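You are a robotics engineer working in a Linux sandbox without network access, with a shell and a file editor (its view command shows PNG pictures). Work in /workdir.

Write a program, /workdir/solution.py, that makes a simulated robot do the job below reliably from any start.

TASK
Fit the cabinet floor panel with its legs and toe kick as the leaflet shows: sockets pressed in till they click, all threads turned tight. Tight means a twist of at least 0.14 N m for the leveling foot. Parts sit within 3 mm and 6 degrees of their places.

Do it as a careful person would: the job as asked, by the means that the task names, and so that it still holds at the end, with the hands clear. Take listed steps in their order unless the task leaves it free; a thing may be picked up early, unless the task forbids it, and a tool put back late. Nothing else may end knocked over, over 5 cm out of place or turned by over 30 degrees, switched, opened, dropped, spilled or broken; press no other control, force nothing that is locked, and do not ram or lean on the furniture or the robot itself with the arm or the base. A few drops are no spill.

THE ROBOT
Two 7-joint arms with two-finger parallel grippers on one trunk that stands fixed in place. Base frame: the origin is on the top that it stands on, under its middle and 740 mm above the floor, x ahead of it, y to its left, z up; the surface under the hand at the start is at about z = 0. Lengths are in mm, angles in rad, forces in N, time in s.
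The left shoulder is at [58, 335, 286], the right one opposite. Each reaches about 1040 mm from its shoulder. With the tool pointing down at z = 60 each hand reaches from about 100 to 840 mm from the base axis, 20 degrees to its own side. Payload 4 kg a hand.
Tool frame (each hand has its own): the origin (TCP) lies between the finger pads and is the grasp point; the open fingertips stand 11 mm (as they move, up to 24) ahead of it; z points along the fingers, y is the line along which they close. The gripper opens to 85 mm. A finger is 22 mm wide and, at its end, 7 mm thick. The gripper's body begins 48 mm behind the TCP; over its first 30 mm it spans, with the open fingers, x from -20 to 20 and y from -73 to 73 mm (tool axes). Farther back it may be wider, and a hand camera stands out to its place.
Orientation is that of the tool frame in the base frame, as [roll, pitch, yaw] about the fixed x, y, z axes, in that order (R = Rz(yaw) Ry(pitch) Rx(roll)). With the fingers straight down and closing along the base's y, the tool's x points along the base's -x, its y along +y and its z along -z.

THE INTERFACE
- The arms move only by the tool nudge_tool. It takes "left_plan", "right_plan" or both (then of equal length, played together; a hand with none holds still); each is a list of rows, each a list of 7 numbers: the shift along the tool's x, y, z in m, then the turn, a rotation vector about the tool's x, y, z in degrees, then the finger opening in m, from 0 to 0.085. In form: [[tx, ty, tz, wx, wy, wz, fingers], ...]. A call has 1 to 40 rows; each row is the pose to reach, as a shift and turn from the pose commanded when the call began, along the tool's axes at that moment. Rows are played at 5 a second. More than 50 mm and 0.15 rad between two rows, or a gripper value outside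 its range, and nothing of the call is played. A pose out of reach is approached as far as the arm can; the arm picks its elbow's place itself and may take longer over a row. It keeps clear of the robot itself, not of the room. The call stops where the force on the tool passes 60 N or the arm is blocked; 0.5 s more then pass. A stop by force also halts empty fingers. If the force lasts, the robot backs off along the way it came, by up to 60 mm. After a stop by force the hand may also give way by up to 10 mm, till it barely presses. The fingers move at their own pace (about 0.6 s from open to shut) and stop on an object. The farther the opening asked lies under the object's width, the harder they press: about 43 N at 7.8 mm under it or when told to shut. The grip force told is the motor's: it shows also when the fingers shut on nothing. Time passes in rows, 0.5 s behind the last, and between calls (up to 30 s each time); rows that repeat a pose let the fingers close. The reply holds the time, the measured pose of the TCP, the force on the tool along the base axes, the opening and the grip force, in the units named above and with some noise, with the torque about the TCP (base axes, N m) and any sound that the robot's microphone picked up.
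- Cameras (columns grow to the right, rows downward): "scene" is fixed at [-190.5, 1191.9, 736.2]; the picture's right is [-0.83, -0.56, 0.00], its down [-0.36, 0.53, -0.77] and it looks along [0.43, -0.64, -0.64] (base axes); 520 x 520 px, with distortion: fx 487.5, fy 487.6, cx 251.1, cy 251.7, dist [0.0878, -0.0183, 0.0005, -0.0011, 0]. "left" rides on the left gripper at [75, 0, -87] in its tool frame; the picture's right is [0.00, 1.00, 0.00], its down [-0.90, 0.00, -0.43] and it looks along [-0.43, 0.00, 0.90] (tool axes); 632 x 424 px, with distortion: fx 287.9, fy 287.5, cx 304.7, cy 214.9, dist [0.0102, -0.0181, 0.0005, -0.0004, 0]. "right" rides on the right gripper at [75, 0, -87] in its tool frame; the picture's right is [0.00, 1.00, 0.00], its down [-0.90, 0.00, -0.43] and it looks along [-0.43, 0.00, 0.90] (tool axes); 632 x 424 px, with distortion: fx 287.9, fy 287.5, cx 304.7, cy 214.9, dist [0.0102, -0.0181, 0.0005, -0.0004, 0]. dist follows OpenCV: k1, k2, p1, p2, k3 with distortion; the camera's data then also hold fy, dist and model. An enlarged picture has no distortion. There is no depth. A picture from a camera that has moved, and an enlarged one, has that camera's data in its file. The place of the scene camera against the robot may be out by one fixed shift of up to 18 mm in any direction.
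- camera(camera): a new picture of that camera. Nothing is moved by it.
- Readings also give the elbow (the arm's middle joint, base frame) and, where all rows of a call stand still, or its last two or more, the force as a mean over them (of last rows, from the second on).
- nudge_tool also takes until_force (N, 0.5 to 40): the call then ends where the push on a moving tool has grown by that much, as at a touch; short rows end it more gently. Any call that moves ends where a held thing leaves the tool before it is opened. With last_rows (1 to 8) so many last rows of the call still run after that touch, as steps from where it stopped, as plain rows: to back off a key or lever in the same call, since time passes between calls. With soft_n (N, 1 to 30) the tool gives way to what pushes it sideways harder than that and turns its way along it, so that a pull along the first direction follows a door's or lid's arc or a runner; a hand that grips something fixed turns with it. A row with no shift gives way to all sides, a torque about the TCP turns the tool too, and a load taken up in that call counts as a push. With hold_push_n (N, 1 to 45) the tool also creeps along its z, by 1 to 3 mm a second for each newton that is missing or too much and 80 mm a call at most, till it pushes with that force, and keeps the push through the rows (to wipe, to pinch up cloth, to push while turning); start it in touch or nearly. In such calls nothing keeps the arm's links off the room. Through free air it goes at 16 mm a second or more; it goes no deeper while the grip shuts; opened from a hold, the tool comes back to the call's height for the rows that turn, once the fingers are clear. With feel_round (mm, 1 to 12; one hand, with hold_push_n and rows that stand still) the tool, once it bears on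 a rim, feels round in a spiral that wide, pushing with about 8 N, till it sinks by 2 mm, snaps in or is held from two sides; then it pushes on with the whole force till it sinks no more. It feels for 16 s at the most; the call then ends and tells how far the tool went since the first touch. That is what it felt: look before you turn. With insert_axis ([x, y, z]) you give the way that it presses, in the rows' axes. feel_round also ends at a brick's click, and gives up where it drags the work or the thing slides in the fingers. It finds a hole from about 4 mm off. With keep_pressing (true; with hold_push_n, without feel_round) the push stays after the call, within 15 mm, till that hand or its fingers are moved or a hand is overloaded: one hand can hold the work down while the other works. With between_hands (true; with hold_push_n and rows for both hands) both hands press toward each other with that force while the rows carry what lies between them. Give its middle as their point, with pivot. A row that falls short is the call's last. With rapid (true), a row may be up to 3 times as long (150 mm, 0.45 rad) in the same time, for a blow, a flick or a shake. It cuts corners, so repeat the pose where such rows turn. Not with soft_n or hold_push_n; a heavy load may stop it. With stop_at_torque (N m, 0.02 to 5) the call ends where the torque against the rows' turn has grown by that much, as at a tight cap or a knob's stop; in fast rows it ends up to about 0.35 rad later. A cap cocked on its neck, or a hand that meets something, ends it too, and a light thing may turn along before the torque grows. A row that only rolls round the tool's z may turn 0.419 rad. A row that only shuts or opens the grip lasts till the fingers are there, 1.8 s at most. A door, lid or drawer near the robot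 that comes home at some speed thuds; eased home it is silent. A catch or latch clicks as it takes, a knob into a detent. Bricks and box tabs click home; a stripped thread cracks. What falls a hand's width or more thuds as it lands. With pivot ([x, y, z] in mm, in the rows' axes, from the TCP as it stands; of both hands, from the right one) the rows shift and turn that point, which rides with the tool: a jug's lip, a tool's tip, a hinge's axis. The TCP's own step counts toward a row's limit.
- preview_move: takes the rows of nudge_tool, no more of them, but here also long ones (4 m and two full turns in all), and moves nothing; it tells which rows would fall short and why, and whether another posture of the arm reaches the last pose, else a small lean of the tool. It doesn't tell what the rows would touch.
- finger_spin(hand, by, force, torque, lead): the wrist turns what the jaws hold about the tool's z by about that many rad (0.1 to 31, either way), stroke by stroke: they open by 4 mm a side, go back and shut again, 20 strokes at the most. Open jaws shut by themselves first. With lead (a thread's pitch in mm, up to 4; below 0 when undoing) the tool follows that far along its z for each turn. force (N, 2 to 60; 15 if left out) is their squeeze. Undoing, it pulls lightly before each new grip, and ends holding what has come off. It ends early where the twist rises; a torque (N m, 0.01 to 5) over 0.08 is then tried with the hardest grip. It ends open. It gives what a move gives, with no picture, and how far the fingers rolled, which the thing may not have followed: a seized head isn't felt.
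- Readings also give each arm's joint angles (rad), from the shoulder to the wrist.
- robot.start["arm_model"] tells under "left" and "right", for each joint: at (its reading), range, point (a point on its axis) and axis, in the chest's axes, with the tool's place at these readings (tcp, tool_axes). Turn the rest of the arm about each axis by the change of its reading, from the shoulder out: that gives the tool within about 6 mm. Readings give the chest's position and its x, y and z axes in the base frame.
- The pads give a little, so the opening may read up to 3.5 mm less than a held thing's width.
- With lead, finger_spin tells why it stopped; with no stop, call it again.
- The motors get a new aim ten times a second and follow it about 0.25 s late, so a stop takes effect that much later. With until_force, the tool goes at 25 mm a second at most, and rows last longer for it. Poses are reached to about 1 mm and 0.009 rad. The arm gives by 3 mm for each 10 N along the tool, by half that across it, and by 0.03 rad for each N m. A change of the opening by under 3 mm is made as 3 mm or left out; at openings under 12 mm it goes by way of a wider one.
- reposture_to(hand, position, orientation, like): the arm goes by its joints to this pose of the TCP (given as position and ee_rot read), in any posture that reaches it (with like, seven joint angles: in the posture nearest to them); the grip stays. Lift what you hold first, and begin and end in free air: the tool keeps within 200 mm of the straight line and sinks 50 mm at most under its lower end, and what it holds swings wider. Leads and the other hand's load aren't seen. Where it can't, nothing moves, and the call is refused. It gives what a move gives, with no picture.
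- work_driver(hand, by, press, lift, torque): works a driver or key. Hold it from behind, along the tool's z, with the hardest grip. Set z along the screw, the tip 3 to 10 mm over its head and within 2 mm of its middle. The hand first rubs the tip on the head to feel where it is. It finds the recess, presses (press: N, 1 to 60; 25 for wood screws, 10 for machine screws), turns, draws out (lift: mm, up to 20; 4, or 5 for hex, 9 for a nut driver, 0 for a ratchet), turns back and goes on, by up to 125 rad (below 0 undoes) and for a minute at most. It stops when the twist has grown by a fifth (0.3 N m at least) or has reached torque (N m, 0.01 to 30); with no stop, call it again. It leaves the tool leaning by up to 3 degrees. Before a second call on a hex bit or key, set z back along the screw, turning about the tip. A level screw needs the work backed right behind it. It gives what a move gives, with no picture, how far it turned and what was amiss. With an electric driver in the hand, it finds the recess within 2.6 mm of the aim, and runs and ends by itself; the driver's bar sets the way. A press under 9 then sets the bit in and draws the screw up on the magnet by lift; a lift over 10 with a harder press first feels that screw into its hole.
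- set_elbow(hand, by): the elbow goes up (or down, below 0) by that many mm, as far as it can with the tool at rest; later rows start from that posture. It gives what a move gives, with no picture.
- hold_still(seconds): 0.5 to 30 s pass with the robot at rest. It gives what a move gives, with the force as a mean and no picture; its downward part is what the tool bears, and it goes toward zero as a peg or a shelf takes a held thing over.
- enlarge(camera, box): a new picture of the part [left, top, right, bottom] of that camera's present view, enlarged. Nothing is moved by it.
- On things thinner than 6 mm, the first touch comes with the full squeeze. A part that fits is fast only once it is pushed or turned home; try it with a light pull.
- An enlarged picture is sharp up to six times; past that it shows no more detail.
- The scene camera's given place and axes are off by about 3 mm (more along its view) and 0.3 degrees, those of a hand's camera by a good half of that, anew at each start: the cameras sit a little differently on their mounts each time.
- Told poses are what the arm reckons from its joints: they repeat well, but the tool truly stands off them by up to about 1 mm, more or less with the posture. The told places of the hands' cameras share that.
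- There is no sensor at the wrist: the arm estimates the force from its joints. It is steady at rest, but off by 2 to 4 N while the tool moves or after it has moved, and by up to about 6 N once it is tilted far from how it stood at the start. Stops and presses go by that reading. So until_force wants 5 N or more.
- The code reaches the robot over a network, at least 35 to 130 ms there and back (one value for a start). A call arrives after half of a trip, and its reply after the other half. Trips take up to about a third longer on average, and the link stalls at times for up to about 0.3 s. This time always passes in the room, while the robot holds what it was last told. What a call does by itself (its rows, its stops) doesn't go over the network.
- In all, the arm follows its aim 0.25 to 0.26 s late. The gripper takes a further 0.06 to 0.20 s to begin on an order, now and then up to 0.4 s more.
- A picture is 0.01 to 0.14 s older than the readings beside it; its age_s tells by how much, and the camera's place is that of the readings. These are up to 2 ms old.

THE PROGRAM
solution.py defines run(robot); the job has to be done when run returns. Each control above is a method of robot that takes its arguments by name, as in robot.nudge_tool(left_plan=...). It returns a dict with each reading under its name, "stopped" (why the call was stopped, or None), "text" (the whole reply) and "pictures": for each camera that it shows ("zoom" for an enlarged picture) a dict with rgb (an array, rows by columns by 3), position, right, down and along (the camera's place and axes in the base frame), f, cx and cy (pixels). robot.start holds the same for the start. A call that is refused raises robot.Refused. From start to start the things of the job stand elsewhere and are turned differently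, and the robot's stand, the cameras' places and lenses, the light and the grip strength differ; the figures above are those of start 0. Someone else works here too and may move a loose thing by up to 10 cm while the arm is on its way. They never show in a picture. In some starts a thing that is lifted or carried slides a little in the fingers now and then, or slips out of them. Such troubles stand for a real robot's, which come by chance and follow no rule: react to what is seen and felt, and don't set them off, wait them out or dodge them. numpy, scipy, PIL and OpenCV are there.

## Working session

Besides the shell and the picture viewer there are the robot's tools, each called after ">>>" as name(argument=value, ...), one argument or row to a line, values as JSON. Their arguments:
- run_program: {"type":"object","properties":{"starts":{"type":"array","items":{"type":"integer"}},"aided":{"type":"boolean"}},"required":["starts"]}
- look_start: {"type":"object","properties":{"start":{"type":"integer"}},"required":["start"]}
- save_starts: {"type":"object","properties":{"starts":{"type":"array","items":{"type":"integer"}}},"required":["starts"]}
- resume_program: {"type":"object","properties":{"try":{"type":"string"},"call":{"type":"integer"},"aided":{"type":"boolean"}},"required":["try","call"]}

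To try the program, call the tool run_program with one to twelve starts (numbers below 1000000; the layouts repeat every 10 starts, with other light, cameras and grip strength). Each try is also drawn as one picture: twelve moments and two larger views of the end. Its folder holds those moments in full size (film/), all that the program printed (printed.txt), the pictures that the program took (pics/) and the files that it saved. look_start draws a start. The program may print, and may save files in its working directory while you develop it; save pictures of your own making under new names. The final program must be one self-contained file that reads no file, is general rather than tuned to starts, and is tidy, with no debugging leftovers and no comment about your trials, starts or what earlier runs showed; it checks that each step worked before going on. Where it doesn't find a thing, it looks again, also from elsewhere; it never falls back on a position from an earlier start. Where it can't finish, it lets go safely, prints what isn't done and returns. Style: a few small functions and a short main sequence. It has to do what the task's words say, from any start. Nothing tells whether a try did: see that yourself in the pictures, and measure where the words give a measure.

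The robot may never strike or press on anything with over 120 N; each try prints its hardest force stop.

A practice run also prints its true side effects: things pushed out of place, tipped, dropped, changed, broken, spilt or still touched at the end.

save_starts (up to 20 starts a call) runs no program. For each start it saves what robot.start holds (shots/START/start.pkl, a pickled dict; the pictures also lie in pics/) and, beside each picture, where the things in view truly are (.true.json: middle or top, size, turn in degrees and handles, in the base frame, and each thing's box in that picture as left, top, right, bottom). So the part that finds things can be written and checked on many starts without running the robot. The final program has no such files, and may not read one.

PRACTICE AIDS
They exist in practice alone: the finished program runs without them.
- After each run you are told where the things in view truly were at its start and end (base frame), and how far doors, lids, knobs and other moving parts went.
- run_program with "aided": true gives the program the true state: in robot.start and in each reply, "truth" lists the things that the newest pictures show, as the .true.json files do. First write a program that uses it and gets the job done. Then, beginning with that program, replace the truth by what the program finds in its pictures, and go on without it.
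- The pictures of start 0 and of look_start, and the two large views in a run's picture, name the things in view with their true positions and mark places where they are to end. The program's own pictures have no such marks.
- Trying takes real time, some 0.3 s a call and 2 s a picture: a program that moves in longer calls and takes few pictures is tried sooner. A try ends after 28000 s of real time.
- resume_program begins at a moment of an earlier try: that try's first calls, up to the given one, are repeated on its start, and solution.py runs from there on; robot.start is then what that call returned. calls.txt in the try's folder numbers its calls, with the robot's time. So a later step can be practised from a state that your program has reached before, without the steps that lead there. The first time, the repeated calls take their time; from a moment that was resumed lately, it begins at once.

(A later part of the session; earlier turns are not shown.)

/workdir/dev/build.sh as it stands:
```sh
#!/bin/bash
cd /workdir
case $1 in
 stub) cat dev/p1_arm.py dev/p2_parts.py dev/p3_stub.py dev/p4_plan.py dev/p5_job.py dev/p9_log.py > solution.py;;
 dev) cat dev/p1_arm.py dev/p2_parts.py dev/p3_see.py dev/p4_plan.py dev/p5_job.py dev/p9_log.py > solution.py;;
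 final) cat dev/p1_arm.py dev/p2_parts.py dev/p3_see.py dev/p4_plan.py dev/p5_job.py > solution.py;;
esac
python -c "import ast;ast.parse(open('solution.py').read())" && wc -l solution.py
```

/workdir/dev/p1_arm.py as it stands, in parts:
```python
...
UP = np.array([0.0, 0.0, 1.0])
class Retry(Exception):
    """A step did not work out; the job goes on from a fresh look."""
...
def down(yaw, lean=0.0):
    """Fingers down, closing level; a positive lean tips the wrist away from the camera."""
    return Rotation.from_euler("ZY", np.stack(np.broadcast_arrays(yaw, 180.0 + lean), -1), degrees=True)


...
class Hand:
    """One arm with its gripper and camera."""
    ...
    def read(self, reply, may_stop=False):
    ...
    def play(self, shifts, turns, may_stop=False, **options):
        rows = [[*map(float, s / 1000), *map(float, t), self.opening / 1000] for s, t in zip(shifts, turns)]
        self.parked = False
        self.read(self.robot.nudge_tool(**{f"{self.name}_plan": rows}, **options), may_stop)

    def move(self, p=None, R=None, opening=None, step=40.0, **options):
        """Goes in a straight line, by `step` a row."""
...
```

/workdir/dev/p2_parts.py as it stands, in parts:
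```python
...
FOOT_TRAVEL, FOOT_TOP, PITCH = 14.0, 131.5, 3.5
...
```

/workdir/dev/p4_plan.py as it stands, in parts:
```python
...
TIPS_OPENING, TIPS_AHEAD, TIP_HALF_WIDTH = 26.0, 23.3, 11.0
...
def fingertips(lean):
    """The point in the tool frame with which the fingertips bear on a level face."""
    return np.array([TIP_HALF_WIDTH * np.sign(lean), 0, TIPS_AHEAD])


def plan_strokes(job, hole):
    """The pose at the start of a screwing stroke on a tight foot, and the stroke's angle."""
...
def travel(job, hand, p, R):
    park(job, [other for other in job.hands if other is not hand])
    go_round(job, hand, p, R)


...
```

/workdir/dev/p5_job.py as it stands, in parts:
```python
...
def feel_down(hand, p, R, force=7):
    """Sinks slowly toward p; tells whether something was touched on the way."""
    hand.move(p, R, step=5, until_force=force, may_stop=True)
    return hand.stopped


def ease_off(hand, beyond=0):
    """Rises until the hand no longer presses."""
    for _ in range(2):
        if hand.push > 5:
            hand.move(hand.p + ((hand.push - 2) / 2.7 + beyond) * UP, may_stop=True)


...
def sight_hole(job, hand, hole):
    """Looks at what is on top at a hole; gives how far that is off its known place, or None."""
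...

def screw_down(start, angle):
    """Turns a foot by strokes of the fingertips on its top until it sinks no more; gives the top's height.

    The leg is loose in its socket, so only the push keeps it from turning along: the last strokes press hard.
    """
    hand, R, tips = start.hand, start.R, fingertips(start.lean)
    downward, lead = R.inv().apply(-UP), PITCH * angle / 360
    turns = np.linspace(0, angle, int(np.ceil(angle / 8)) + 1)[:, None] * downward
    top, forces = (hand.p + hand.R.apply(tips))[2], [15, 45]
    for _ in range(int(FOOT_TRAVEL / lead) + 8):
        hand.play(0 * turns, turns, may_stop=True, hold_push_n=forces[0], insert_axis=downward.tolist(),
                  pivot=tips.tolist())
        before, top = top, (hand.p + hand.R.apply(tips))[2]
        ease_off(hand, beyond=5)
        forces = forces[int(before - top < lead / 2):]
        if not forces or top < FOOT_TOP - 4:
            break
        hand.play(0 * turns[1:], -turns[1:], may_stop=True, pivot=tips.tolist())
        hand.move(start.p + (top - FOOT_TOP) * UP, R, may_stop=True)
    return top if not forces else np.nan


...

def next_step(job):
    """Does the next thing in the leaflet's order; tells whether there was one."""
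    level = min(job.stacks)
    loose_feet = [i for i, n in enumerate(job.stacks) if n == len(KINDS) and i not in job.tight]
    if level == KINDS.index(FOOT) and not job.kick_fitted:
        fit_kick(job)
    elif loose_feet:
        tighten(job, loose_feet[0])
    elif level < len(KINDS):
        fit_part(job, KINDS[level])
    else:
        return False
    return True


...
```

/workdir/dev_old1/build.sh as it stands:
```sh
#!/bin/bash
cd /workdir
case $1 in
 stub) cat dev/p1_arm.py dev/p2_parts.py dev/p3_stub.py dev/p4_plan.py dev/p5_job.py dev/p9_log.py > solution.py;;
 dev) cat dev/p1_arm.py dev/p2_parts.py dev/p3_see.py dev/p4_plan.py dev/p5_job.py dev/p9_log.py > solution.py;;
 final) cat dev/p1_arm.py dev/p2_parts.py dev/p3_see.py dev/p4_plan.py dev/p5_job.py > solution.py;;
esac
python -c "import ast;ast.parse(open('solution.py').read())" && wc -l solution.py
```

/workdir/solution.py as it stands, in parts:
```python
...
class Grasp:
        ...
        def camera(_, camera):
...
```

View /workdir/runs/023_start40/film.png

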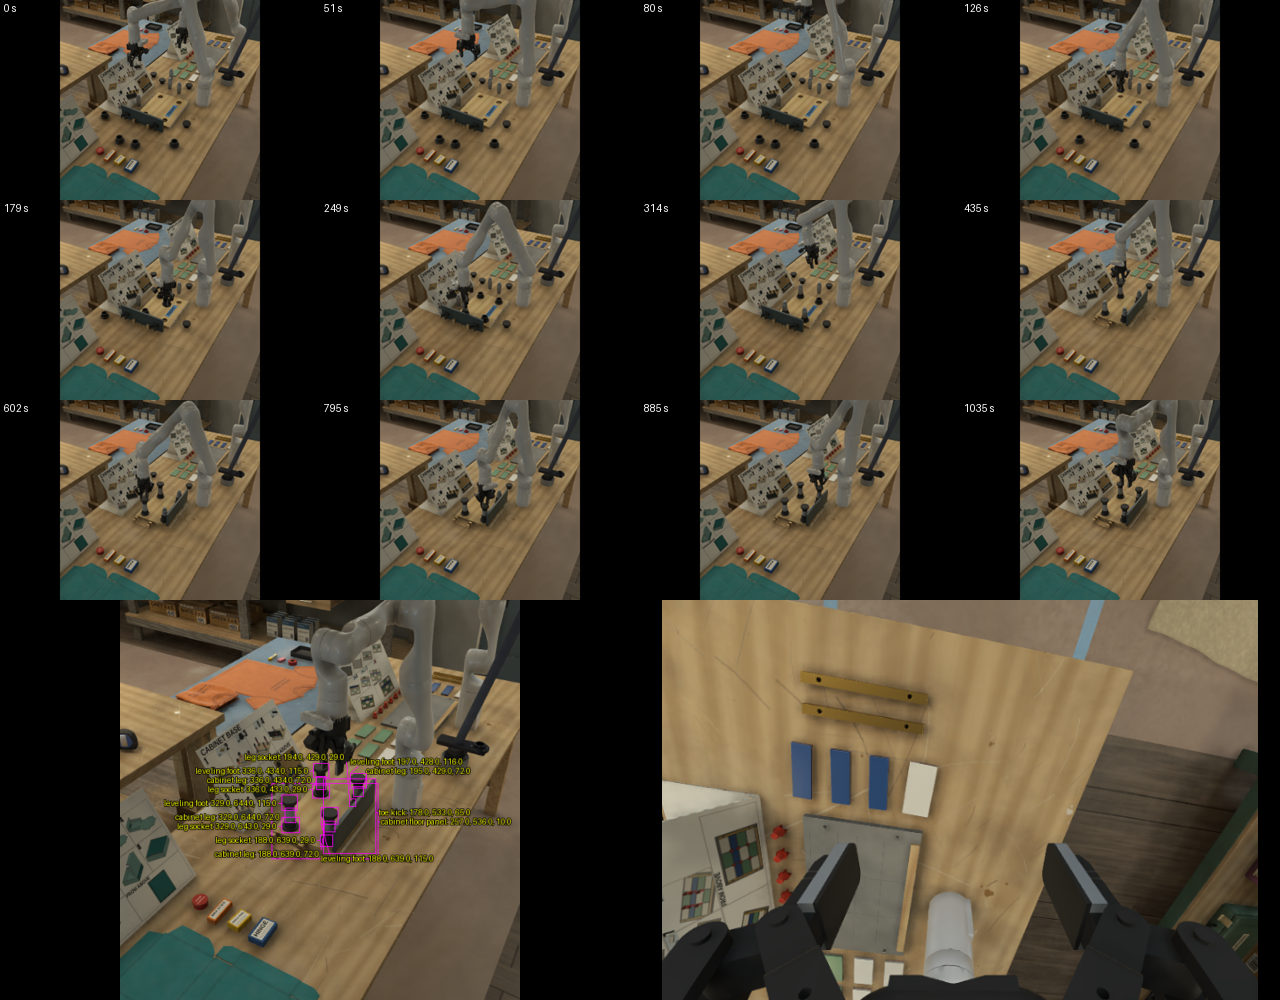

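```bash
cd /workdir; for r in 008 009 010; do echo "=== $r"; cut -c1-330 runs/${r}_start3/printed.txt | head -24; done
```

```text
=== 008
spin 178.9 [299.8, -127.7, 99.5] F [-0.6, -2.1, 0.9] T [0.5, -0.07, -0.03] gap 47.1 0.0 q [ 1.19  0.41  0.64  2.26 -0.45  0.59 -1.79] ['fingers rolled: 6.301', 'strokes: 4']
    cabinet leg [299.0, -128.0, 72.0] 121.0 0 [25.0, 118.0]
    leg socket [300.0, -128.0, 29.0] 103.0 0 [8.0, 49.0]
spin 212.8 [299.9, -127.6, 99.8] F [-1.1, -0.1, 1.1] T [0.01, -0.14, -0.08] gap 47.1 0.1 q [ 1.21  0.41  0.66  2.26 -0.46  0.59 -1.81] ['fingers rolled: 6.301', 'strokes: 4']
    cabinet leg [300.0, -128.0, 72.0] 121.0 0 [25.0, 118.0]
    leg socket [300.0, -128.0, 29.0] 104.0 0 [8.0, 49.0]
spin 222.1 [299.6, -128.9, 100.1] F [0.5, 0.1, -1.3] T [0.07, -0.17, 0.04] gap 47.1 0.0 q [ 0.46  0.38 -0.3   2.23  0.21  0.54  0.48] ['fingers rolled: -3.002', 'strokes: 2']
    cabinet leg [301.0, -128.0, 72.0] -67.0 0 [25.0, 118.0]
    leg socket [300.0, -128.0, 29.0] 104.0 0 [8.0, 49.0]
grip 223.4 [299.5, -128.9, 100.1] F [0.3, -0.1, -0.9] T [0.11, -0.16, 0.04] gap 31.3 34.4 q [ 0.46  0.38 -0.3   2.23  0.21  0.54  0.48] []
pull 224.9 [299.1, -129.1, 110.3] F [-0.8, 0.1, 0.1] T [-0.04, -0.24, -0.1] gap 31.3 34.3 q [ 0.45  0.36 -0.31  2.22  0.2   0.58  0.49] []
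    cabinet leg [300.0, -128.0, 82.0] -67.0 1 [35.0, 129.0]
    leg socket [300.0, -128.0, 29.0] 104.0 0 [8.0, 49.0]
back 227.0 [299.9, -128.5, 100.0] F [1.1, -1.5, 6.1] T [0.27, 0.24, 0.08] gap 31.3 33.9 q [ 0.46  0.38 -0.3   2.23  0.21  0.54  0.48] []
    cabinet leg [301.0, -127.0, 72.0] -67.0 0 [25.0, 118.0]
    leg socket [300.0, -128.0, 29.0] 104.0 0 [8.0, 49.0]
=== 009
jump [-0.06  0.12  0.    1.93 -0.    1.09 -1.51] [ 0.01  0.12  0.07  1.93 -0.01  1.1  -1.5 ] [ 0.1 -0.1  0. ] [ 0.09  0.   -0.07]
down 148.1 [389.4, -348.7, 35.7] F [-0.3, -1.1, 2.0] T [0.27, -0.09, -0.07] gap 70.1 0.1 q [-0.05  0.56  0.01  2.24 -0.02  0.34 -1.5 ] []
grip 149.2 [389.3, -348.8, 35.9] F [1.2, 0.4, -0.8] T [0.06, 0.13, 0.03] gap 49.3 33.4 q [-0.06  0.56  0.01  2.24 -0.02  0.34 -1.49] []
lift 151.0 [390.7, -348.5, 250.3] F [0.0, 0.1, -0.5] T [0.0, -0.02, 0.12] gap 49.3 33.2 q [-0.03  0.12  0.04  1.93 -0.01  1.09 -1.5 ] []
    leveling foot [391.0, -349.0, 231.0] -103.0 0 [214.0, 247.0]
jump [ 0.7   0.08  0.    1.97 -0.    1.09 -2.27] [ 0.71  0.08  0.02  1.97 -0.01  1.09 -2.26] [-0.3  0.4  0.4] [-0.09  0.29  0.1 ]
near 155.6 [300.8, -128.5, 164.8] F [2.1, -1.7, 0.9] T [0.24, 0.23, -0.19] gap 49.3 33.1 q [ 0.71  0.22  0.01  2.13  0.    0.79 -2.26] []
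    cabinet leg [300.0, -128.0, 72.0] 120.0 0 [25.0, 118.0]
    leg socket [300.0, -128.0, 29.0] 103.0 0 [8.0, 49.0]
    leveling foot [301.0, -129.0, 145.0] -103.0 1 [128.0, 161.0]
jump [ 0.17 -0.    0.    2.48 -1.2   0.94 -0.85] [-0.04  0.   -0.21  2.48 -1.2   0.94 -0.84] [-0.1 -0.3  0.4] [ 0.11 -0.15 -0.18]
    cabinet leg [300.0, -128.0, 72.0] 120.0 0 [25.0, 118.0]
    leg socket [300.0, -128.0, 29.0] 103.0 0 [8.0, 49.0]
    leveling foot [301.0, -129.0, 145.0] -103.0 1 [129.0, 161.0]
touch 165.0 [300.4, -128.3, 149.2] F [1.1, 0.7, -0.4] T [-0.03, 0.04, 0.03] gap 49.3 33.5 q [ 0.71  0.25  0.01  2.16 -0.    0.73 -2.26] ["stopped in row 11 (right hand): the force on the tool changed by as much as was asked; the commanded pose now lies on the row's line, as far along as the tool got"]
    cabinet leg [300.0, -129.0, 72.0] 122.0 0 [25.0, 118.0]
    leg socket [300.0, -128.0, 29.0] 104.0 0 [8.0, 49.0]
    leveling foot [300.0, -129.0, 129.0] -103.0 0 [113.0, 146.0]
spin 185.0 [301.4, -127.9, 149.0] F [1.4, -0.2, 0.9] T [0.02, 0.29, -0.2] gap 71.9 0.0 q [ 1.68  0.57  1.41  2.18 -0.69  0.99 -2.35] ['fingers rolled: 3.002', 'strokes: 3']
    cabinet leg [300.0, -128.0, 72.0] -47.0 0 [25.0, 118.0]
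    leg socket [300.0, -128.0, 29.0] 104.0 0 [8.0, 49.0]
    leveling foot [300.0, -128.0, 129.0] 84.0 0 [113.0, 145.0]
spin 218.1 [299.5, -127.5, 148.9] F [1.2, -0.3, -0.2] T [0.02, 0.14, 0.08] gap 73.2 0.1 q [ 1.65  0.5   1.3   2.18 -0.61  0.92 -2.47] ['fingers rolled: 6.301', 'strokes: 3']
    cabinet leg [300.0, -128.0, 72.0] -46.0 0 [25.0, 118.0]
=== 010
back 169.8 [300.7, -127.3, 148.8] F [1.1, -3.0, 0.2] T [0.4, 0.09, -0.07] gap 62.9 0.1 q [-0.24  0.91 -1.61  2.13  0.98  1.26 -0.25] []
grip 171.7 [299.8, -127.8, 149.4] F [0.0, -0.8, 1.2] T [0.34, -0.1, -0.05] gap 49.3 41.4 q [-0.24  0.9  -1.61  2.14  0.98  1.26 -0.25] []
turn 5 177.0 [300.2, -128.1, 148.5] F [0.0, -3.1, 3.4] T [0.33, 0.17, -0.01] gap 49.3 41.8 q [ 0.15  0.34 -0.68  2.14  0.3   0.77 -2.6 ] []
    cabinet leg [300.0, -128.0, 72.0] 31.0 0 [25.0, 118.0]
    leg socket [300.0, -128.0, 29.0] 103.0 0 [8.0, 49.0]
    leveling foot [300.0, -128.0, 129.0] 77.0 0 [112.0, 145.0]
back 181.0 [300.4, -127.6, 147.3] F [0.7, 0.2, -0.7] T [0.11, 0.03, 0.04] gap 62.3 0.0 q [-0.2   1.12 -1.79  2.14  1.08  1.5  -0.41] []
grip 182.9 [300.5, -128.4, 147.8] F [0.5, -1.2, 0.5] T [0.24, 0.05, 0.04] gap 49.3 42.1 q [-0.2   1.12 -1.78  2.14  1.08  1.5  -0.41] []
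turn 10 188.2 [300.3, -127.3, 146.0] F [0.1, -0.5, 8.1] T [0.33, 0.15, 0.03] gap 49.3 41.7 q [-0.04  0.42 -0.95  2.14  0.48  0.8  -2.79] []
    cabinet leg [300.0, -128.0, 72.0] 25.0 0 [25.0, 118.0]
    leg socket [300.0, -128.0, 29.0] 103.0 0 [8.0, 49.0]
    leveling foot [300.0, -128.0, 127.0] -103.0 0 [111.0, 143.0]
back 192.7 [300.6, -128.4, 142.8] F [0.3, -1.8, -0.4] T [0.29, 0.02, -0.17] gap 62.3 0.0 q [-0.17  1.21 -1.84  2.15  1.12  1.58 -0.46] []
grip 194.5 [299.9, -128.1, 142.6] F [-0.3, -1.1, 1.2] T [0.27, -0.04, -0.08] gap 48.7 41.6 q [-0.17  1.2  -1.84  2.15  1.12  1.58 -0.47] []
turn 20 199.7 [300.0, -127.3, 140.7] F [0.3, -1.1, 15.9] T [-0.2, 0.08, -0.05] gap 48.7 41.9 q [-0.09  0.49 -1.06  2.15  0.6   0.83 -2.92] []
    cabinet leg [300.0, -127.0, 72.0] 22.0 0 [25.0, 118.0]
    leg socket [300.0, -128.0, 29.0] 103.0 0 [8.0, 49.0]
    leveling foot [300.0, -127.0, 125.0] 77.0 0 [109.0, 141.0]
back 204.6 [300.1, -128.1, 134.6] F [0.4, -1.2, -0.2] T [0.33, -0.08, -0.17] gap 62.3 0.1 q [-0.17  1.22 -1.82  2.16  1.14  1.57 -0.47] []
grip 206.5 [300.2, -128.1, 134.9] F [0.3, -1.3, 0.4] T [0.35, -0.15, -0.17] gap 48.7 41.9 q [-0.17  1.21 -1.82  2.16  1.14  1.57 -0.47] []
turn 30 211.8 [300.4, -126.6, 132.9] F [-4.0, -2.3, 29.1] T [0.14, 0.04, -0.18] gap 48.7 41.6 q [-0.08  0.52 -1.07  2.16  0.64  0.83 -2.97] []
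    cabinet leg [300.0, -127.0, 72.0] 20.0 0 [25.0, 118.0]
    leg socket [300.0, -128.0, 29.0] 103.0 0 [8.0, 49.0]
    leveling foot [300.0, -127.0, 123.0] -103.0 0 [107.0, 139.0]
```

```bash
cd /workdir; for r in 016 017 019; do echo "=== $r"; sed -n '/def run/,$p' runs/${r}_start3/solution.py | head -60; done
```

```text
=== 016
def run(robot):
    A = Arm(robot, 'right'); L = Arm(robot, 'left')
    A.g = 0.030
    h = np.array([420, -180, 160])
    def tr():
        r = robot.camera(camera='left')
        o = {t['name']: t for t in r['truth'] if np.linalg.norm(np.array(t['centre'][:2]) - h[:2]) < 20}
        f, l = o['leveling foot'], o['cabinet leg']
        print('     foot', f['foot_top_z'], f['yaw'], 'leg', l['yaw'], 'rel', (f['yaw'] - l['yaw']) % 360)
    out = []
    for c in range(14):
        twist(A, -60, 6); rep(A, 'undo')
        if c < 3: tr()
        row = []
        for i in range(12):
            twist(A, 5 + (1 if i == 11 else 0), 2)
            row.append([A.r['right_torque'][2], A.r['left_torque'][2]])
        if c < 3: tr()
        out.append(row)
    out = np.array(out)
    np.set_printoptions(precision=3)
    print(out.mean(0).T); print(out.std(0).T)
    tr()
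=== 017
def run(robot):
    A = Arm(robot, 'right'); L = Arm(robot, 'left')
    rep(A); rep(L)
    L.go(L.p+[0,0,max(0,280-L.p[2])]); L.jump([250, 650, 280], down(0))
    A.go(A.p+[0,0,max(0,250-A.p[2])], g=50)
    r = tr(robot,'scene')
    A.jump([350,175,200], down(0)); rep(A)
    r = tr(robot,'right')
    A.go([350,175,78], g=40); rep(A)
    A.go(g=0); rep(A,'closed')
    tr(robot,'right')
    A.go([350,175,200]); rep(A,'lifted')
    tr(robot,'right')
    A.go([260,-22,200], down(-89)); rep(A,'over')
    tr(robot,'right'); tr(robot,'scene')
=== 019
def run(robot):
    A = Arm(robot, 'right')
    h = np.array([300, -128, 160])
    def tr():
        r = robot.camera(camera='scene')
        o = {t['name']: t for t in r['truth'] if np.linalg.norm(np.array(t['centre'][:2]) - h[:2]) < 20}
        f, l = o.get('leveling foot'), o.get('cabinet leg')
        if not (f and l):
            r = robot.camera(camera='right')
            o.update({t['name']: t for t in r['truth'] if np.linalg.norm(np.array(t['centre'][:2]) - h[:2]) < 20})
            f, l = o.get('leveling foot'), o.get('cabinet leg')
        print('     foot', f and (f['centre'], f['foot_top_z'], f['yaw'], f['tilt']), 'leg', l and l['yaw'], 'rel', f and l and (f['yaw'] - l['yaw']) % 360)
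    rep(A); tr()
    A.go(g=66); A.go([300.4,-127.9,185]); 
    az = np.degrees(np.arctan2(-128+330, 300-60))
    y0 = az + 180 + 80
    A.jump([300.4,-127.9,200], down(y0))
    A.go([300.4,-127.9,172], down(y0), g=26); rep(A)
    A.go([300.4,-127.9,150], step=2, until_force=6); rep(A,'touch'); tr()
    for k in range(11):
        twist(A, 160, 8, pre=1, hold_push_n=15 if k<9 else 45); rep(A,'turn'); tr()
        z = A.p[2]
        up = abs(A.r['right_wrist_force'][2])/2.5+5
        rows = [[0,0,-up/1000,0,0,0,A.g]]*2+[[0,0,-up/1000,0,0,-160*k/8,A.g] for k in range(1,9)]
        A.r = robot.nudge_tool(right_plan=rows); rep(A,'back')
        A.go([300.4,-127.9,z], down(y0))
    tr()
```

```bash
cd /workdir; cat > dev/x_tilt.py <<'EOF'


def run(robot):
    hand = Hand(robot, "left"); hand.opening = TIPS_OPENING
    top = np.array([194.4, 430.0, FOOT_TOP]); lean = -8
    tips = fingertips(lean)
    def pose(yaw):
        R = down(yaw, lean); return top - R.apply(tips), R
    def tr(tag):
        hand.move(hand.p + 45 * UP, may_stop=True)
        r = robot.camera(camera='left')
        o = {t['name']: t for t in r['truth'] if norm(np.array(t['centre'][:2]) - top[:2]) < 15}
        print(tag, [(n[-4:], t['centre'][:2], t['tilt'], t['yaw']) for n, t in o.items()], flush=True)
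    def F(r=None):
        return np.round((hand.p + hand.R.apply(tips)) - top, 1)
    def onto(yaw):
        p, R = pose(yaw)
        hand.move(p + 12 * UP, R, may_stop=True, opening=TIPS_OPENING)
        feel_down(hand, p - 4 * UP, R)
    def stroke(angle, force, pre=3, post=0):
        downward = hand.R.inv().apply(-UP)
        a = np.r_[np.zeros(pre), np.linspace(0, angle, int(np.ceil(angle / 8)) + 1), np.full(post, angle)]
        turns = a[:, None] * downward
        hand.play(0 * turns, turns, may_stop=True, hold_push_n=force, insert_axis=downward.tolist(), pivot=tips.tolist())
        print('   tips off', F(), 'push', hand.push)
        ease_off(hand, beyond=5)
    tr('start')
    for k in range(3):
        onto(-145); stroke(0, 45, pre=5); tr('press')
    for k in range(4):
        onto(-115); stroke(56, 45); tr('short')
    for k in range(3):
        onto(-89); stroke(110, 45, pre=0); tr('long')
        for j in range(2):
            onto(-145); stroke(0, 45, pre=5); tr('  press')
    for k in range(2):
        onto(-89); stroke(110, 45, pre=0); tr('long')
        for j in range(2):
            onto(-89); stroke(110, 15, pre=0); tr('  light')
EOF
cat dev/p1_arm.py dev/p2_parts.py dev/p3_see.py dev/p4_plan.py dev/p5_job.py dev/x_tilt.py > solution.py
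```

```text
(no output)
```

>>> resume_program(
  try="023_start40",
  call=505,
  aided=true,
)

```text
start 40: the program ran to its end; ended at 1221 s after 134 calls; force stops 0; side effects: none; picture: runs/024_start40/film.png
truly, at the start (base frame, mm): cabinet floor panel middle [256.0, 536.0, 10.0], turned -88.0 degrees; cabinet leg middle [394.0, 165.0, 47.0], turned -41.0 degrees; cabinet leg middle [424.0, 575.0, 47.0], turned 86.0 degrees; cabinet leg middle [340.0, 286.0, 47.0], turned -98.0 degrees; cabinet leg middle [254.0, 306.0, 47.0], turned 91.0 degrees; toe kick middle [300.0, 749.0, 52.0], turned 0.0 degrees; leg socket middle [40.0, 790.0, 21.0], turned -139.0 degrees; leveling foot middle [52.0, 605.0, 16.0], turned 13.0 degrees; leg socket middle [229.0, 904.0, 21.0], turned 117.0 degrees; leveling foot middle [426.0, 247.0, 16.0], turned -131.0 degrees; leg socket middle [328.0, 919.0, 21.0], turned -34.0 degrees; leveling foot middle [218.0, 210.0, 16.0], turned 117.0 degrees; leg socket middle [543.0, 790.0, 21.0], turned -108.0 degrees; leveling foot middle [531.0, 202.0, 16.0], turned -32.0 degrees; leaflet middle [554.0, 520.0, 133.0], turned -90.0 degrees; wall tile middle [405.0, 67.0, 5.0], turned -89.0 degrees
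truly, at the end (base frame, mm): cabinet floor panel middle [256.0, 536.0, 10.0], turned -88.0 degrees; cabinet leg middle [329.0, 643.0, 72.0], turned 85.0 degrees; cabinet leg middle [187.0, 639.0, 72.0], turned 24.0 degrees; cabinet leg middle [336.0, 433.0, 72.0], turned 177.0 degrees; cabinet leg middle [193.0, 429.0, 72.0], turned 152.0 degrees; toe kick middle [176.0, 534.0, 65.0], turned -88.0 degrees; leg socket middle [329.0, 643.0, 29.0], turned -168.0 degrees; leveling foot middle [336.0, 433.0, 115.0], turned 137.0 degrees; leg socket middle [335.0, 433.0, 29.0], turned 72.0 degrees; leveling foot middle [329.0, 643.0, 115.0], turned 61.0 degrees; leg socket middle [187.0, 639.0, 29.0], turned -35.0 degrees; leveling foot middle [193.0, 429.0, 115.0], turned 177.0 degrees; leg socket middle [193.0, 429.0, 29.0], turned 147.0 degrees; leveling foot middle [187.0, 639.0, 115.0], turned 33.0 degrees; leaflet middle [554.0, 520.0, 133.0], turned -90.0 degrees; wall tile middle [245.0, 67.0, 5.0], turned -88.0 degrees
46.0), ('cket', [194.0, 429.0], 0, 147.0)]
   tips off [ 6.5  5.9 -0.1] push 44.0
short [(' leg', [193.0, 429.0], 0, -121.0), ('foot', [193.0, 429.0], 0, -95.0), ('cket', [194.0, 429.0], 0, 147.0)]
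   tips off [ 7.4 -1.1 -0.1] push 44.1
long [(' leg', [194.0, 429.0], 0, 146.0), ('foot', [194.0, 429.0], 0, 171.0), ('cket', [194.0, 429.0], 0, 147.0)]
   tips off [ 7.5  2.9 -0.1] push 40.9
  press [(' leg', [194.0, 429.0], 0, 146.0), ('foot', [194.0, 429.0], 0, 172.0), ('cket', [194.0, 429.0], 0, 147.0)]
   tips off [6.4 4.2 0.3] push 37.9
  press [(' leg', [194.0, 429.0], 0, 147.0), ('foot', [194.0, 429.0], 0, 172.0), ('cket', [194.0, 429.0], 0, 147.0)]
   tips off [ 6.3  3.2 -0.2] push 51.6
long [(' leg', [195.0, 429.0], 2, 80.0), ('foot', [196.0, 428.0], 2, 106.0), ('cket', [194.0, 429.0], 0, 147.0)]
   tips off [6.5 4.5 0.6] push 43.3
  press [(' leg', [194.0, 429.0], 0, 80.0), ('foot', [194.0, 429.0], 0, 105.0), ('cket', [194.0, 429.0], 0, 147.0)]
   tips off [7.8 2.8 0.2] push 42.4
  press [(' leg', [193.0, 429.0], 0, 81.0), ('foot', [193.0, 429.0], 0, 106.0), ('cket', [194.0, 429.0], 0, 147.0)]
   tips off [ 7.3  5.8 -0.1] push 44.2
long [(' leg', [194.0, 428.0], 0, -5.0), ('foot', [194.0, 428.0], 0, 20.0), ('cket', [194.0, 429.0], 0, 147.0)]
   tips off [ 6.2  4.  -0.4] push 43.3
  press [(' leg', [193.0, 429.0], 0, -6.0), ('foot', [193.0, 429.0], 0, 20.0), ('cket', [194.0, 429.0], 0, 147.0)]
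   tips off [7.1 4.5 0.9] push 44.8
  press [(' leg', [193.0, 429.0], 0, -5.0), ('foot', [193.0, 429.0], 0, 20.0), ('cket', [194.0, 429.0], 0, 147.0)]
   tips off [ 7.6 -0.6  0.1] push 43.6
long [(' leg', [193.0, 429.0], 0, -97.0), ('foot', [193.0, 429.0], 0, -72.0), ('cket', [194.0, 429.0], 0, 147.0)]
   tips off [ 3.1 -0.2  1.7] push 13.3
  light [(' leg', [194.0, 429.0], 0, 168.0), ('foot', [194.0, 429.0], 0, -166.0), ('cket', [193.0, 429.0], 0, 147.0)]
   tips off [ 2.6 -0.4  1.4] push 15.4
  light [(' leg', [193.0, 429.0], 0, 64.0), ('foot', [193.0, 429.0], 0, 89.0), ('cket', [193.0, 429.0], 0, 147.0)]
   tips off [ 8.4  5.1 -0.4] push 43.0
long [(' leg', [194.0, 429.0], 0, -22.0), ('foot', [194.0, 429.0], 0, 3.0), ('cket', [193.0, 429.0], 0, 147.0)]
   tips off [ 4.1 -0.4  1.3] push 16.6
  light [(' leg', [194.0, 429.0], 0, -113.0), ('foot', [194.0, 429.0], 0, -88.0), ('cket', [193.0, 429.0], 0, 147.0)]
   tips off [ 2.9 -0.2  1.7] push 13.9
  light [(' leg', [193.0, 429.0], 0, 152.0), ('foot', [193.0, 429.0], 0, 177.0), ('cket', [193.0, 429.0], 0, 147.0)]
```

```bash
cd /workdir; head -16 runs/024_start40/printed.txt
```

```text
start [(' leg', [195.0, 429.0], 2, 82.0), ('foot', [197.0, 428.0], 2, 107.0), ('cket', [194.0, 429.0], 0, 147.0)]
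   tips off [3.8 6.  0.4] push 43.1
press [(' leg', [194.0, 429.0], 0, 80.0), ('foot', [194.0, 429.0], 0, 106.0), ('cket', [194.0, 429.0], 0, 147.0)]
   tips off [7.  3.5 0.5] push 44.0
press [(' leg', [194.0, 429.0], 0, 81.0), ('foot', [194.0, 429.0], 0, 106.0), ('cket', [194.0, 429.0], 0, 147.0)]
   tips off [8.  2.8 1.1] push 42.6
press [(' leg', [194.0, 429.0], 0, 81.0), ('foot', [194.0, 429.0], 0, 106.0), ('cket', [194.0, 429.0], 0, 147.0)]
   tips off [ 6.4  6.1 -0.2] push 44.2
short [(' leg', [194.0, 429.0], 0, 33.0), ('foot', [194.0, 429.0], 0, 58.0), ('cket', [194.0, 429.0], 0, 147.0)]
   tips off [ 7.   6.5 -0.1] push 45.7
short [(' leg', [193.0, 429.0], 0, -18.0), ('foot', [193.0, 429.0], 0, 8.0), ('cket', [194.0, 429.0], 0, 147.0)]
   tips off [ 7.5  6.3 -0.5] push 44.5
short [(' leg', [194.0, 429.0], 0, -71.0), ('foot', [194.0, 429.0], 0, -46.0), ('cket', [194.0, 429.0], 0, 147.0)]
   tips off [ 6.5  5.9 -0.1] push 44.0
short [(' leg', [193.0, 429.0], 0, -121.0), ('foot', [193.0, 429.0], 0, -95.0), ('cket', [194.0, 429.0], 0, 147.0)]
   tips off [ 7.4 -1.1 -0.1] push 44.1
```

```bash
cd /workdir/dev; python - <<'EOF'
s = open('p5_job.py').read()
a = s.index('def screw_down'); b = s.index('def next_step')
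new = '''def stroke(start, top, angle, force):
    """Presses the fingertips on a foot's top, turns it and comes back clear of it; gives the top's height."""
    hand, tips, downward = start.hand, fingertips(start.lean), start.R.inv().apply(-UP)
    turns = np.linspace(0, angle, int(np.ceil(angle / 8)) + 1)[:, None] * downward
    pressing = np.vstack([np.zeros((force // 10, 3)), turns])
    hand.move(start.p + (top - FOOT_TOP) * UP, start.R, may_stop=True)
    hand.play(0 * pressing, pressing, may_stop=True, hold_push_n=force, insert_axis=downward.tolist(),
              pivot=tips.tolist())
    top = (hand.p + hand.R.apply(tips))[2]
    ease_off(hand, beyond=5)
    hand.play(0 * turns, -turns, may_stop=True, pivot=tips.tolist())
    return top


def screw_down(start, angle):
    """Turns a foot until it sinks no more, then tight; gives the top's height.

    The leg is loose in its socket, so only the push keeps it from turning along. Hence the last stroke presses hard,
    and a push on the spot sets the leg straight again.
    """
    top = (start.hand.p + start.hand.R.apply(fingertips(start.lean)))[2]
    per_turn = int(np.ceil(300 / angle))
    for force in (15, 30):
        tops = [np.inf] * per_turn + [top]
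        while tops[-1 - per_turn] - top > PITCH / 3 and top > FOOT_TOP - 4:
            top = stroke(start, top, angle, force)
            tops.append(top)
        if top < FOOT_TOP + 2:
            break
    if abs(top - FOOT_TOP) < 3:
        stroke(start, top, 64, 45)
        stroke(start, top, 0, 45)
    return top


def tighten(job, hole):
    start, angle = plan_strokes(job, hole)
    hand, top = start.hand, np.nan
    travel(job, hand, start.p + 75 * UP, start.R)
    offset = sight_hole(job, hand, hole)
    if offset is not None:
        start.p += offset
        hand.move(start.p + (FOOT_TRAVEL + 15) * UP, start.R, opening=TIPS_OPENING, step=20)
        if feel_down(hand, start.p - 4 * UP, start.R):
            top = screw_down(start, angle)
        hand.move(hand.p + 60 * UP)
    if abs(top - FOOT_TOP) < 3:
        job.tight.add(hole)
        return
    if not FOOT_TOP < top < FOOT_TOP + FOOT_TRAVEL - 2:
        job.stacks[hole] -= 1
    raise Retry("a foot did not run down its thread")


'''
open('p5_job.py', 'w').write(s[:a] + new + s[b:])
EOF
cd ..; for d in runs/022_*; do echo "== $d: $(cat $d/printed.txt | tr '\n' ' ' | cut -c1-400)"; done; grep -n -B3 -A3 "left the tool" runs/022_*/moves.txt | grep -v "ease_off\|screw_down\|tighten" | cut -c1-330 | head -40
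```

```text
== runs/022_start30: found [('leg', array([394., 165.])), ('leg', array([424., 575.])), ('leg', array([340., 286.])), ('leg', array([254., 306.])), ('socket', array([ 40., 790.])), ('foot', array([ 52., 605.])), ('socket', array([229., 904.])), ('foot', array([426., 247.])), ('socket', array([328., 919.])), ('foot', array([218., 210.])), ('socket', array([543., 790.])), ('foot', array([531., 202.]))] Placed(p=array([2
== runs/022_start31: found [('leg', array([125.,  48.])), ('leg', array([ 382., -270.])), ('leg', array([ 210., -259.])), ('leg', array([ 564., -250.])), ('socket', array([569., 337.])), ('foot', array([ 126., -186.])), ('socket', array([170., 432.])), ('foot', array([113., -50.])), ('socket', array([456., 446.])), ('foot', array([ 444., -147.])), ('socket', array([283., 470.])), ('foot', array([ 301., -180.]))] Place
== runs/022_start32: found [('leg', array([ 339., -395.])), ('leg', array([ 148., -111.])), ('leg', array([471.,  27.])), ('leg', array([ 211., -223.])), ('socket', array([176., 344.])), ('foot', array([ 191., -335.])), ('socket', array([381., 296.])), ('foot', array([ 324., -263.])), ('socket', array([481., 290.])), ('foot', array([ 457., -276.])), ('socket', array([420., 385.])), ('foot', array([ 418., -376.]))] Pla
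== runs/022_start33: found [('leg', array([ 453., -227.])), ('leg', array([ 371., -223.])), ('leg', array([ 541., -335.])), ('leg', array([ 202., -213.])), ('socket', array([280., 283.])), ('foot', array([156.,  10.])), ('socket', array([387., 312.])), ('foot', array([ 268., -271.])), ('socket', array([168., 335.])), ('socket', array([572., 312.])), ('foot', array([ 314., -348.])), ('foot', array([ 390., -349.]))] Pla
== runs/022_start34: found [('leg', array([ 105., -179.])), ('leg', array([ 478., -369.])), ('leg', array([ 180., -160.])), ('leg', array([ 156., -276.])), ('socket', array([355., 360.])), ('foot', array([ 222., -280.])), ('socket', array([113., 194.])), ('foot', array([ 402., -303.])), ('socket', array([432., 279.])), ('foot', array([ 325., -290.])), ('socket', array([458., 360.])), ('foot', array([ 328., -381.]))] P
== runs/022_start35: found [('leg', array([ 337., -308.])), ('leg', array([ 261., -305.])), ('leg', array([ 202., -374.])), ('leg', array([ 434., -253.])), ('socket', array([177., 322.])), ('foot', array([ 155., -151.])), ('socket', array([145., -18.])), ('foot', array([ 367., -376.])), ('socket', array([334., 338.])), ('foot', array([  65., -160.])), ('socket', array([542., 308.])), ('foot', array([ 530., -335.]))] P
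== runs/022_start36: found [('leg', array([127., 192.])), ('leg', array([430., -32.])), ('leg', array([244.,   2.])), ('leg', array([328., -39.])), ('socket', array([278., 516.])), ('foot', array([ 103., -162.])), ('socket', array([401., 594.])), ('foot', array([ 249., -139.])), ('socket', array([397., 479.])), ('foot', array([108.,  14.])), ('socket', array([504., 534.])), ('foot', array([ 592., -103.]))] Placed(p=ar
== runs/022_start37: found [('leg', array([104., -35.])), ('leg', array([189., -29.])), ('leg', array([152.,  98.])), ('leg', array([ 469., -136.])), ('socket', array([252., 492.])), ('foot', array([  37., -109.])), ('socket', array([102., 514.])), ('foot', array([229., -97.])), ('socket', array([316., 580.])), ('foot', array([400., -82.])), ('socket', array([580., 446.])), ('foot', array([ 566., -118.]))] Placed(p=ar
== runs/022_start38: found [('leg', array([254., 163.])), ('leg', array([403.,  17.])), ('leg', array([570., 117.])), ('leg', array([596.,  47.])), ('socket', array([139., 682.])), ('foot', array([499.,  99.])), ('socket', array([229., 697.])), ('foot', array([ 19., 174.])), ('socket', array([411., 779.])), ('foot', array([190.,  50.])), ('socket', array([548., 740.])), ('foot', array([400., 156.]))] Placed(p=array([3
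== runs/022_start39: found [('leg', array([ 130., -223.])), ('leg', array([ 399., -274.])), ('leg', array([ 93., -83.])), ('leg', array([ 450., -226.])), ('socket', array([152., 357.])), ('foot', array([ 218., -229.])), ('socket', array([143., 237.])), ('foot', array([ 331., -268.])), ('socket', array([418., 303.])), ('foot', array([ 273., -374.])), ('socket', array([601., 270.])), ('foot', array([ 617., -311.]))] Pla
runs/022_start31/moves.txt-25-  113.7 l move<grip<pick                           p[283.2 469.9  43.1] F[-3.  -0.5  2.2] gap 38.4 44.4 q[-0.6  0.5  0.   2.4  0.   0.2  0. ] ez 659 []
runs/022_start31/moves.txt-26-  114.9 l move<carry<pick                          p[282.6 470.2 114. ] F[-0.8 -0.4  0.7] gap 38.4 44.7 q[-0.6  0.2  0.   2.4  0.   0.5  0. ] ez 694 []
runs/022_start31/moves.txt-27-  116.1 l move<go_round<travel                     p[282.7 470.5 200.2] F[ 0.2 -0.9 -0.3] gap 38.4 44.7 q[-0.6  0.   0.   2.2  0.   0.9  0.1] ez 706 []
runs/022_start31/moves.txt:28:  120.4 l jump<go_round<travel<insert              p[300.7  36.9 201.1] F[0.7 1.6 0. ] gap 26.4 0.1 q[ 0.9  0.3 -0.   1.9  0.   1.   0. ] ez 689 ['heard: thud', 'stopped (left hand): the held thing left the tool; the commanded pose is now the measured one']
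runs/022_start31/moves.txt-29-  121.2 l move<stub_recover<run                    p[301.3  37.5 201.4] F[0.5 1.1 0. ] gap 26.4 0.2 q[ 0.9  0.3 -0.   1.9  0.   1.   0. ] ez 689 []
runs/022_start31/moves.txt-30-  122.2 l move<stub_recover<run                    p[301.1  37.2 251.5] F[0.  0.2 0. ] gap 26.4 0.1 q[ 0.9  0.2 -0.   1.8  0.   1.1  0. ] ez 696 []
runs/022_start31/moves.txt-31-  122.9 r move<survey<stub_recover                 p[ 130.1 -739.7  380.3] F[ 1.5 -0.2  0.3] gap 85.2 0.1 q[-1.4  0.2 -0.   1.3  0.   1.6  0. ] ez 694 []
--
runs/022_start34/moves.txt-157-  376.9 r move<feel_down<grip                      p[ 403.1 -302.8   36.8] F[-0.7  1.3  0. ] gap 76.5 0.1 q[ 0.1  0.6 -0.   2.2  0.   0.4 -0.1] ez 639 []
runs/022_start34/moves.txt-158-  378.2 r move<grip<pick                           p[ 403.  -302.8   37.1] F[-0.9  1.5  0.9] gap 49.6 34.1 q[ 0.1  0.6 -0.   2.2  0.   0.4 -0.1] ez 639 []
runs/022_start34/moves.txt-159-  379.6 r move<carry<pick                          p[ 402.1 -302.9  107.2] F[-0.7  0.4 -1. ] gap 49.6 34.4 q[ 0.1  0.4 -0.   2.1  0.   0.6 -0.1] ez 674 []
runs/022_start34/moves.txt:160:  381.4 r jump<go_round<travel<insert              p[ 432.7 -247.5  160.7] F[ 0.1 -0.2  0.5] gap 38.4 0.0 q[ 0.2  0.4  0.   2.  -0.   0.8 -0. ] ez 681 ['heard: thud', 'stopped (right hand): the held thing left the tool; the commanded pose is now the measured one']
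runs/022_start34/moves.txt-161-  382.4 r move<stub_recover<run                    p[ 431.9 -249.   158.8] F[-0.3  0.6  0.5] gap 38.4 0.0 q[ 0.2  0.4  0.   2.  -0.   0.8 -0. ] ez 680 []
runs/022_start34/moves.txt-162-  383.5 r move<stub_recover<run                    p[ 431.9 -249.1  208.6] F[ 0.6  0.6 -0.5] gap 38.4 0.0 q[ 0.2  0.3  0.   1.9 -0.   1.  -0. ] ez 690 []
runs/022_start34/moves.txt-163-  385.1 r move<survey<stub_recover                 p[ 431.7 -249.1  380. ] F[-0.5  2.1 -0.8] gap 38.4 0.1 q[ 0.2  0.2  0.   1.5 -0.   1.5 -0. ] ez 702 []
```

```bash
cd /workdir; for d in runs/022_* runs/023_*; do echo "$d $(stat -c %y $d/solution.py | cut -c12-19) $(stat -c %y $d/calls.txt | cut -c12-19) $(tail -1 $d/calls.txt) | $(tail -n +2 $d/printed.txt | grep -v '^found' | tr '\n' ' ' | cut -c1-200)"; done; dev/build.sh dev
```

```text
runs/022_start30 00:42:05 00:00:00 259 420.4 s reposture_to | [73s 54r] plan_part socket [ 40. 790.   0.] left yaw -90 lean 0 cost 0.0 -> 3 left yaw -165 lean 0 cost 0.0     lift leg socket centre in tool [-0.5 -0.2 23. ] tilt 0 yaw -139.0 gap 38.5    held socke
runs/022_start31 00:42:18 00:00:00 65 172.2 s reposture_to | [97s 68r] plan_part socket [283. 470.   0.] left yaw -150 lean 0 cost 1.5 -> 1 left yaw 120 lean 0 cost 1.5     lift leg socket centre in tool [-0.6 -0.1 22. ] tilt 0 yaw 112.0 gap 38.4 RETRY the part
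runs/022_start32 00:42:06 00:00:00 277 496.4 s reposture_to | [98s 69r] plan_part socket [420. 385.   0.] left yaw -165 lean 0 cost 1.5 -> 1 left yaw 135 lean 0 cost 1.7     lift leg socket centre in tool [-0.2  0.2 23.7] tilt 0 yaw -105.0 gap 38.9    held socke
runs/022_start33 00:41:50 00:00:00 204 357.1 s reposture_to | [96s 71r] plan_part socket [387. 312.   0.] left yaw -180 lean 0 cost 1.5 -> 0 left yaw 120 lean 0 cost 1.6     lift leg socket centre in tool [-0.2  0.3 22.5] tilt 0 yaw -177.0 gap 38.8    held socke
runs/022_start34 00:42:05 00:00:00 253 476.8 s reposture_to | [99s 68r] plan_part socket [113. 194.   0.] right yaw -15 lean 0 cost 2.5 -> 3 right yaw -135 lean 0 cost 0.1     lift leg socket centre in tool [ 0.9 -0.3 22.5] tilt 0 yaw -175.0 gap 38.4    held soc
runs/022_start35 00:41:50 00:00:00 266 461.5 s reposture_to | [96s 73r] plan_part socket [145. -18.   0.] right yaw -150 lean 0 cost 0.6 -> 1 right yaw -135 lean 0 cost 0.0     lift leg socket centre in tool [ 0.4 -0.1 23.5] tilt 0 yaw 25.0 gap 38.8    held sock
runs/022_start36 00:42:04 00:00:00 271 461.3 s reposture_to | [96s 68r] plan_part socket [278. 516.   0.] left yaw -135 lean 0 cost 1.5 -> 1 left yaw 120 lean 0 cost 1.5     lift leg socket centre in tool [-0.  -0.1 22. ] tilt 0 yaw 178.0 gap 38.1    held socket
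runs/022_start37 00:41:51 00:00:00 270 453.4 s reposture_to | [96s 70r] plan_part socket [316. 580.   0.] left yaw -135 lean 0 cost 1.5 -> 1 left yaw 120 lean 0 cost 1.5     lift leg socket centre in tool [-0.  -0.2 22.3] tilt 0 yaw 175.0 gap 38.4    held socket
runs/022_start38 00:41:51 00:00:00 218 359.9 s reposture_to | [96s 70r] plan_part socket [229. 697.   0.] left yaw -120 lean 0 cost 1.8 -> 2 left yaw -150 lean 0 cost 1.5     lift leg socket centre in tool [ 0.2  1.1 23.9] tilt 0 yaw 120.0 gap 38.7    held socke
runs/022_start39 00:42:19 00:00:00 279 479.8 s reposture_to | [95s 65r] plan_part socket [418. 303.   0.] left yaw 165 lean 0 cost 1.5 -> 0 left yaw 120 lean 0 cost 1.6     lift leg socket centre in tool [ 0.7  0.2 22.5] tilt 0 yaw 41.0 gap 38.9    held socket o
runs/023_start40 02:30:09 00:00:00 509 1035.2 s reposture_to | 
runs/023_start43 02:30:09 00:00:00 469 991.9 s reposture_to | 
1118 solution.py
```

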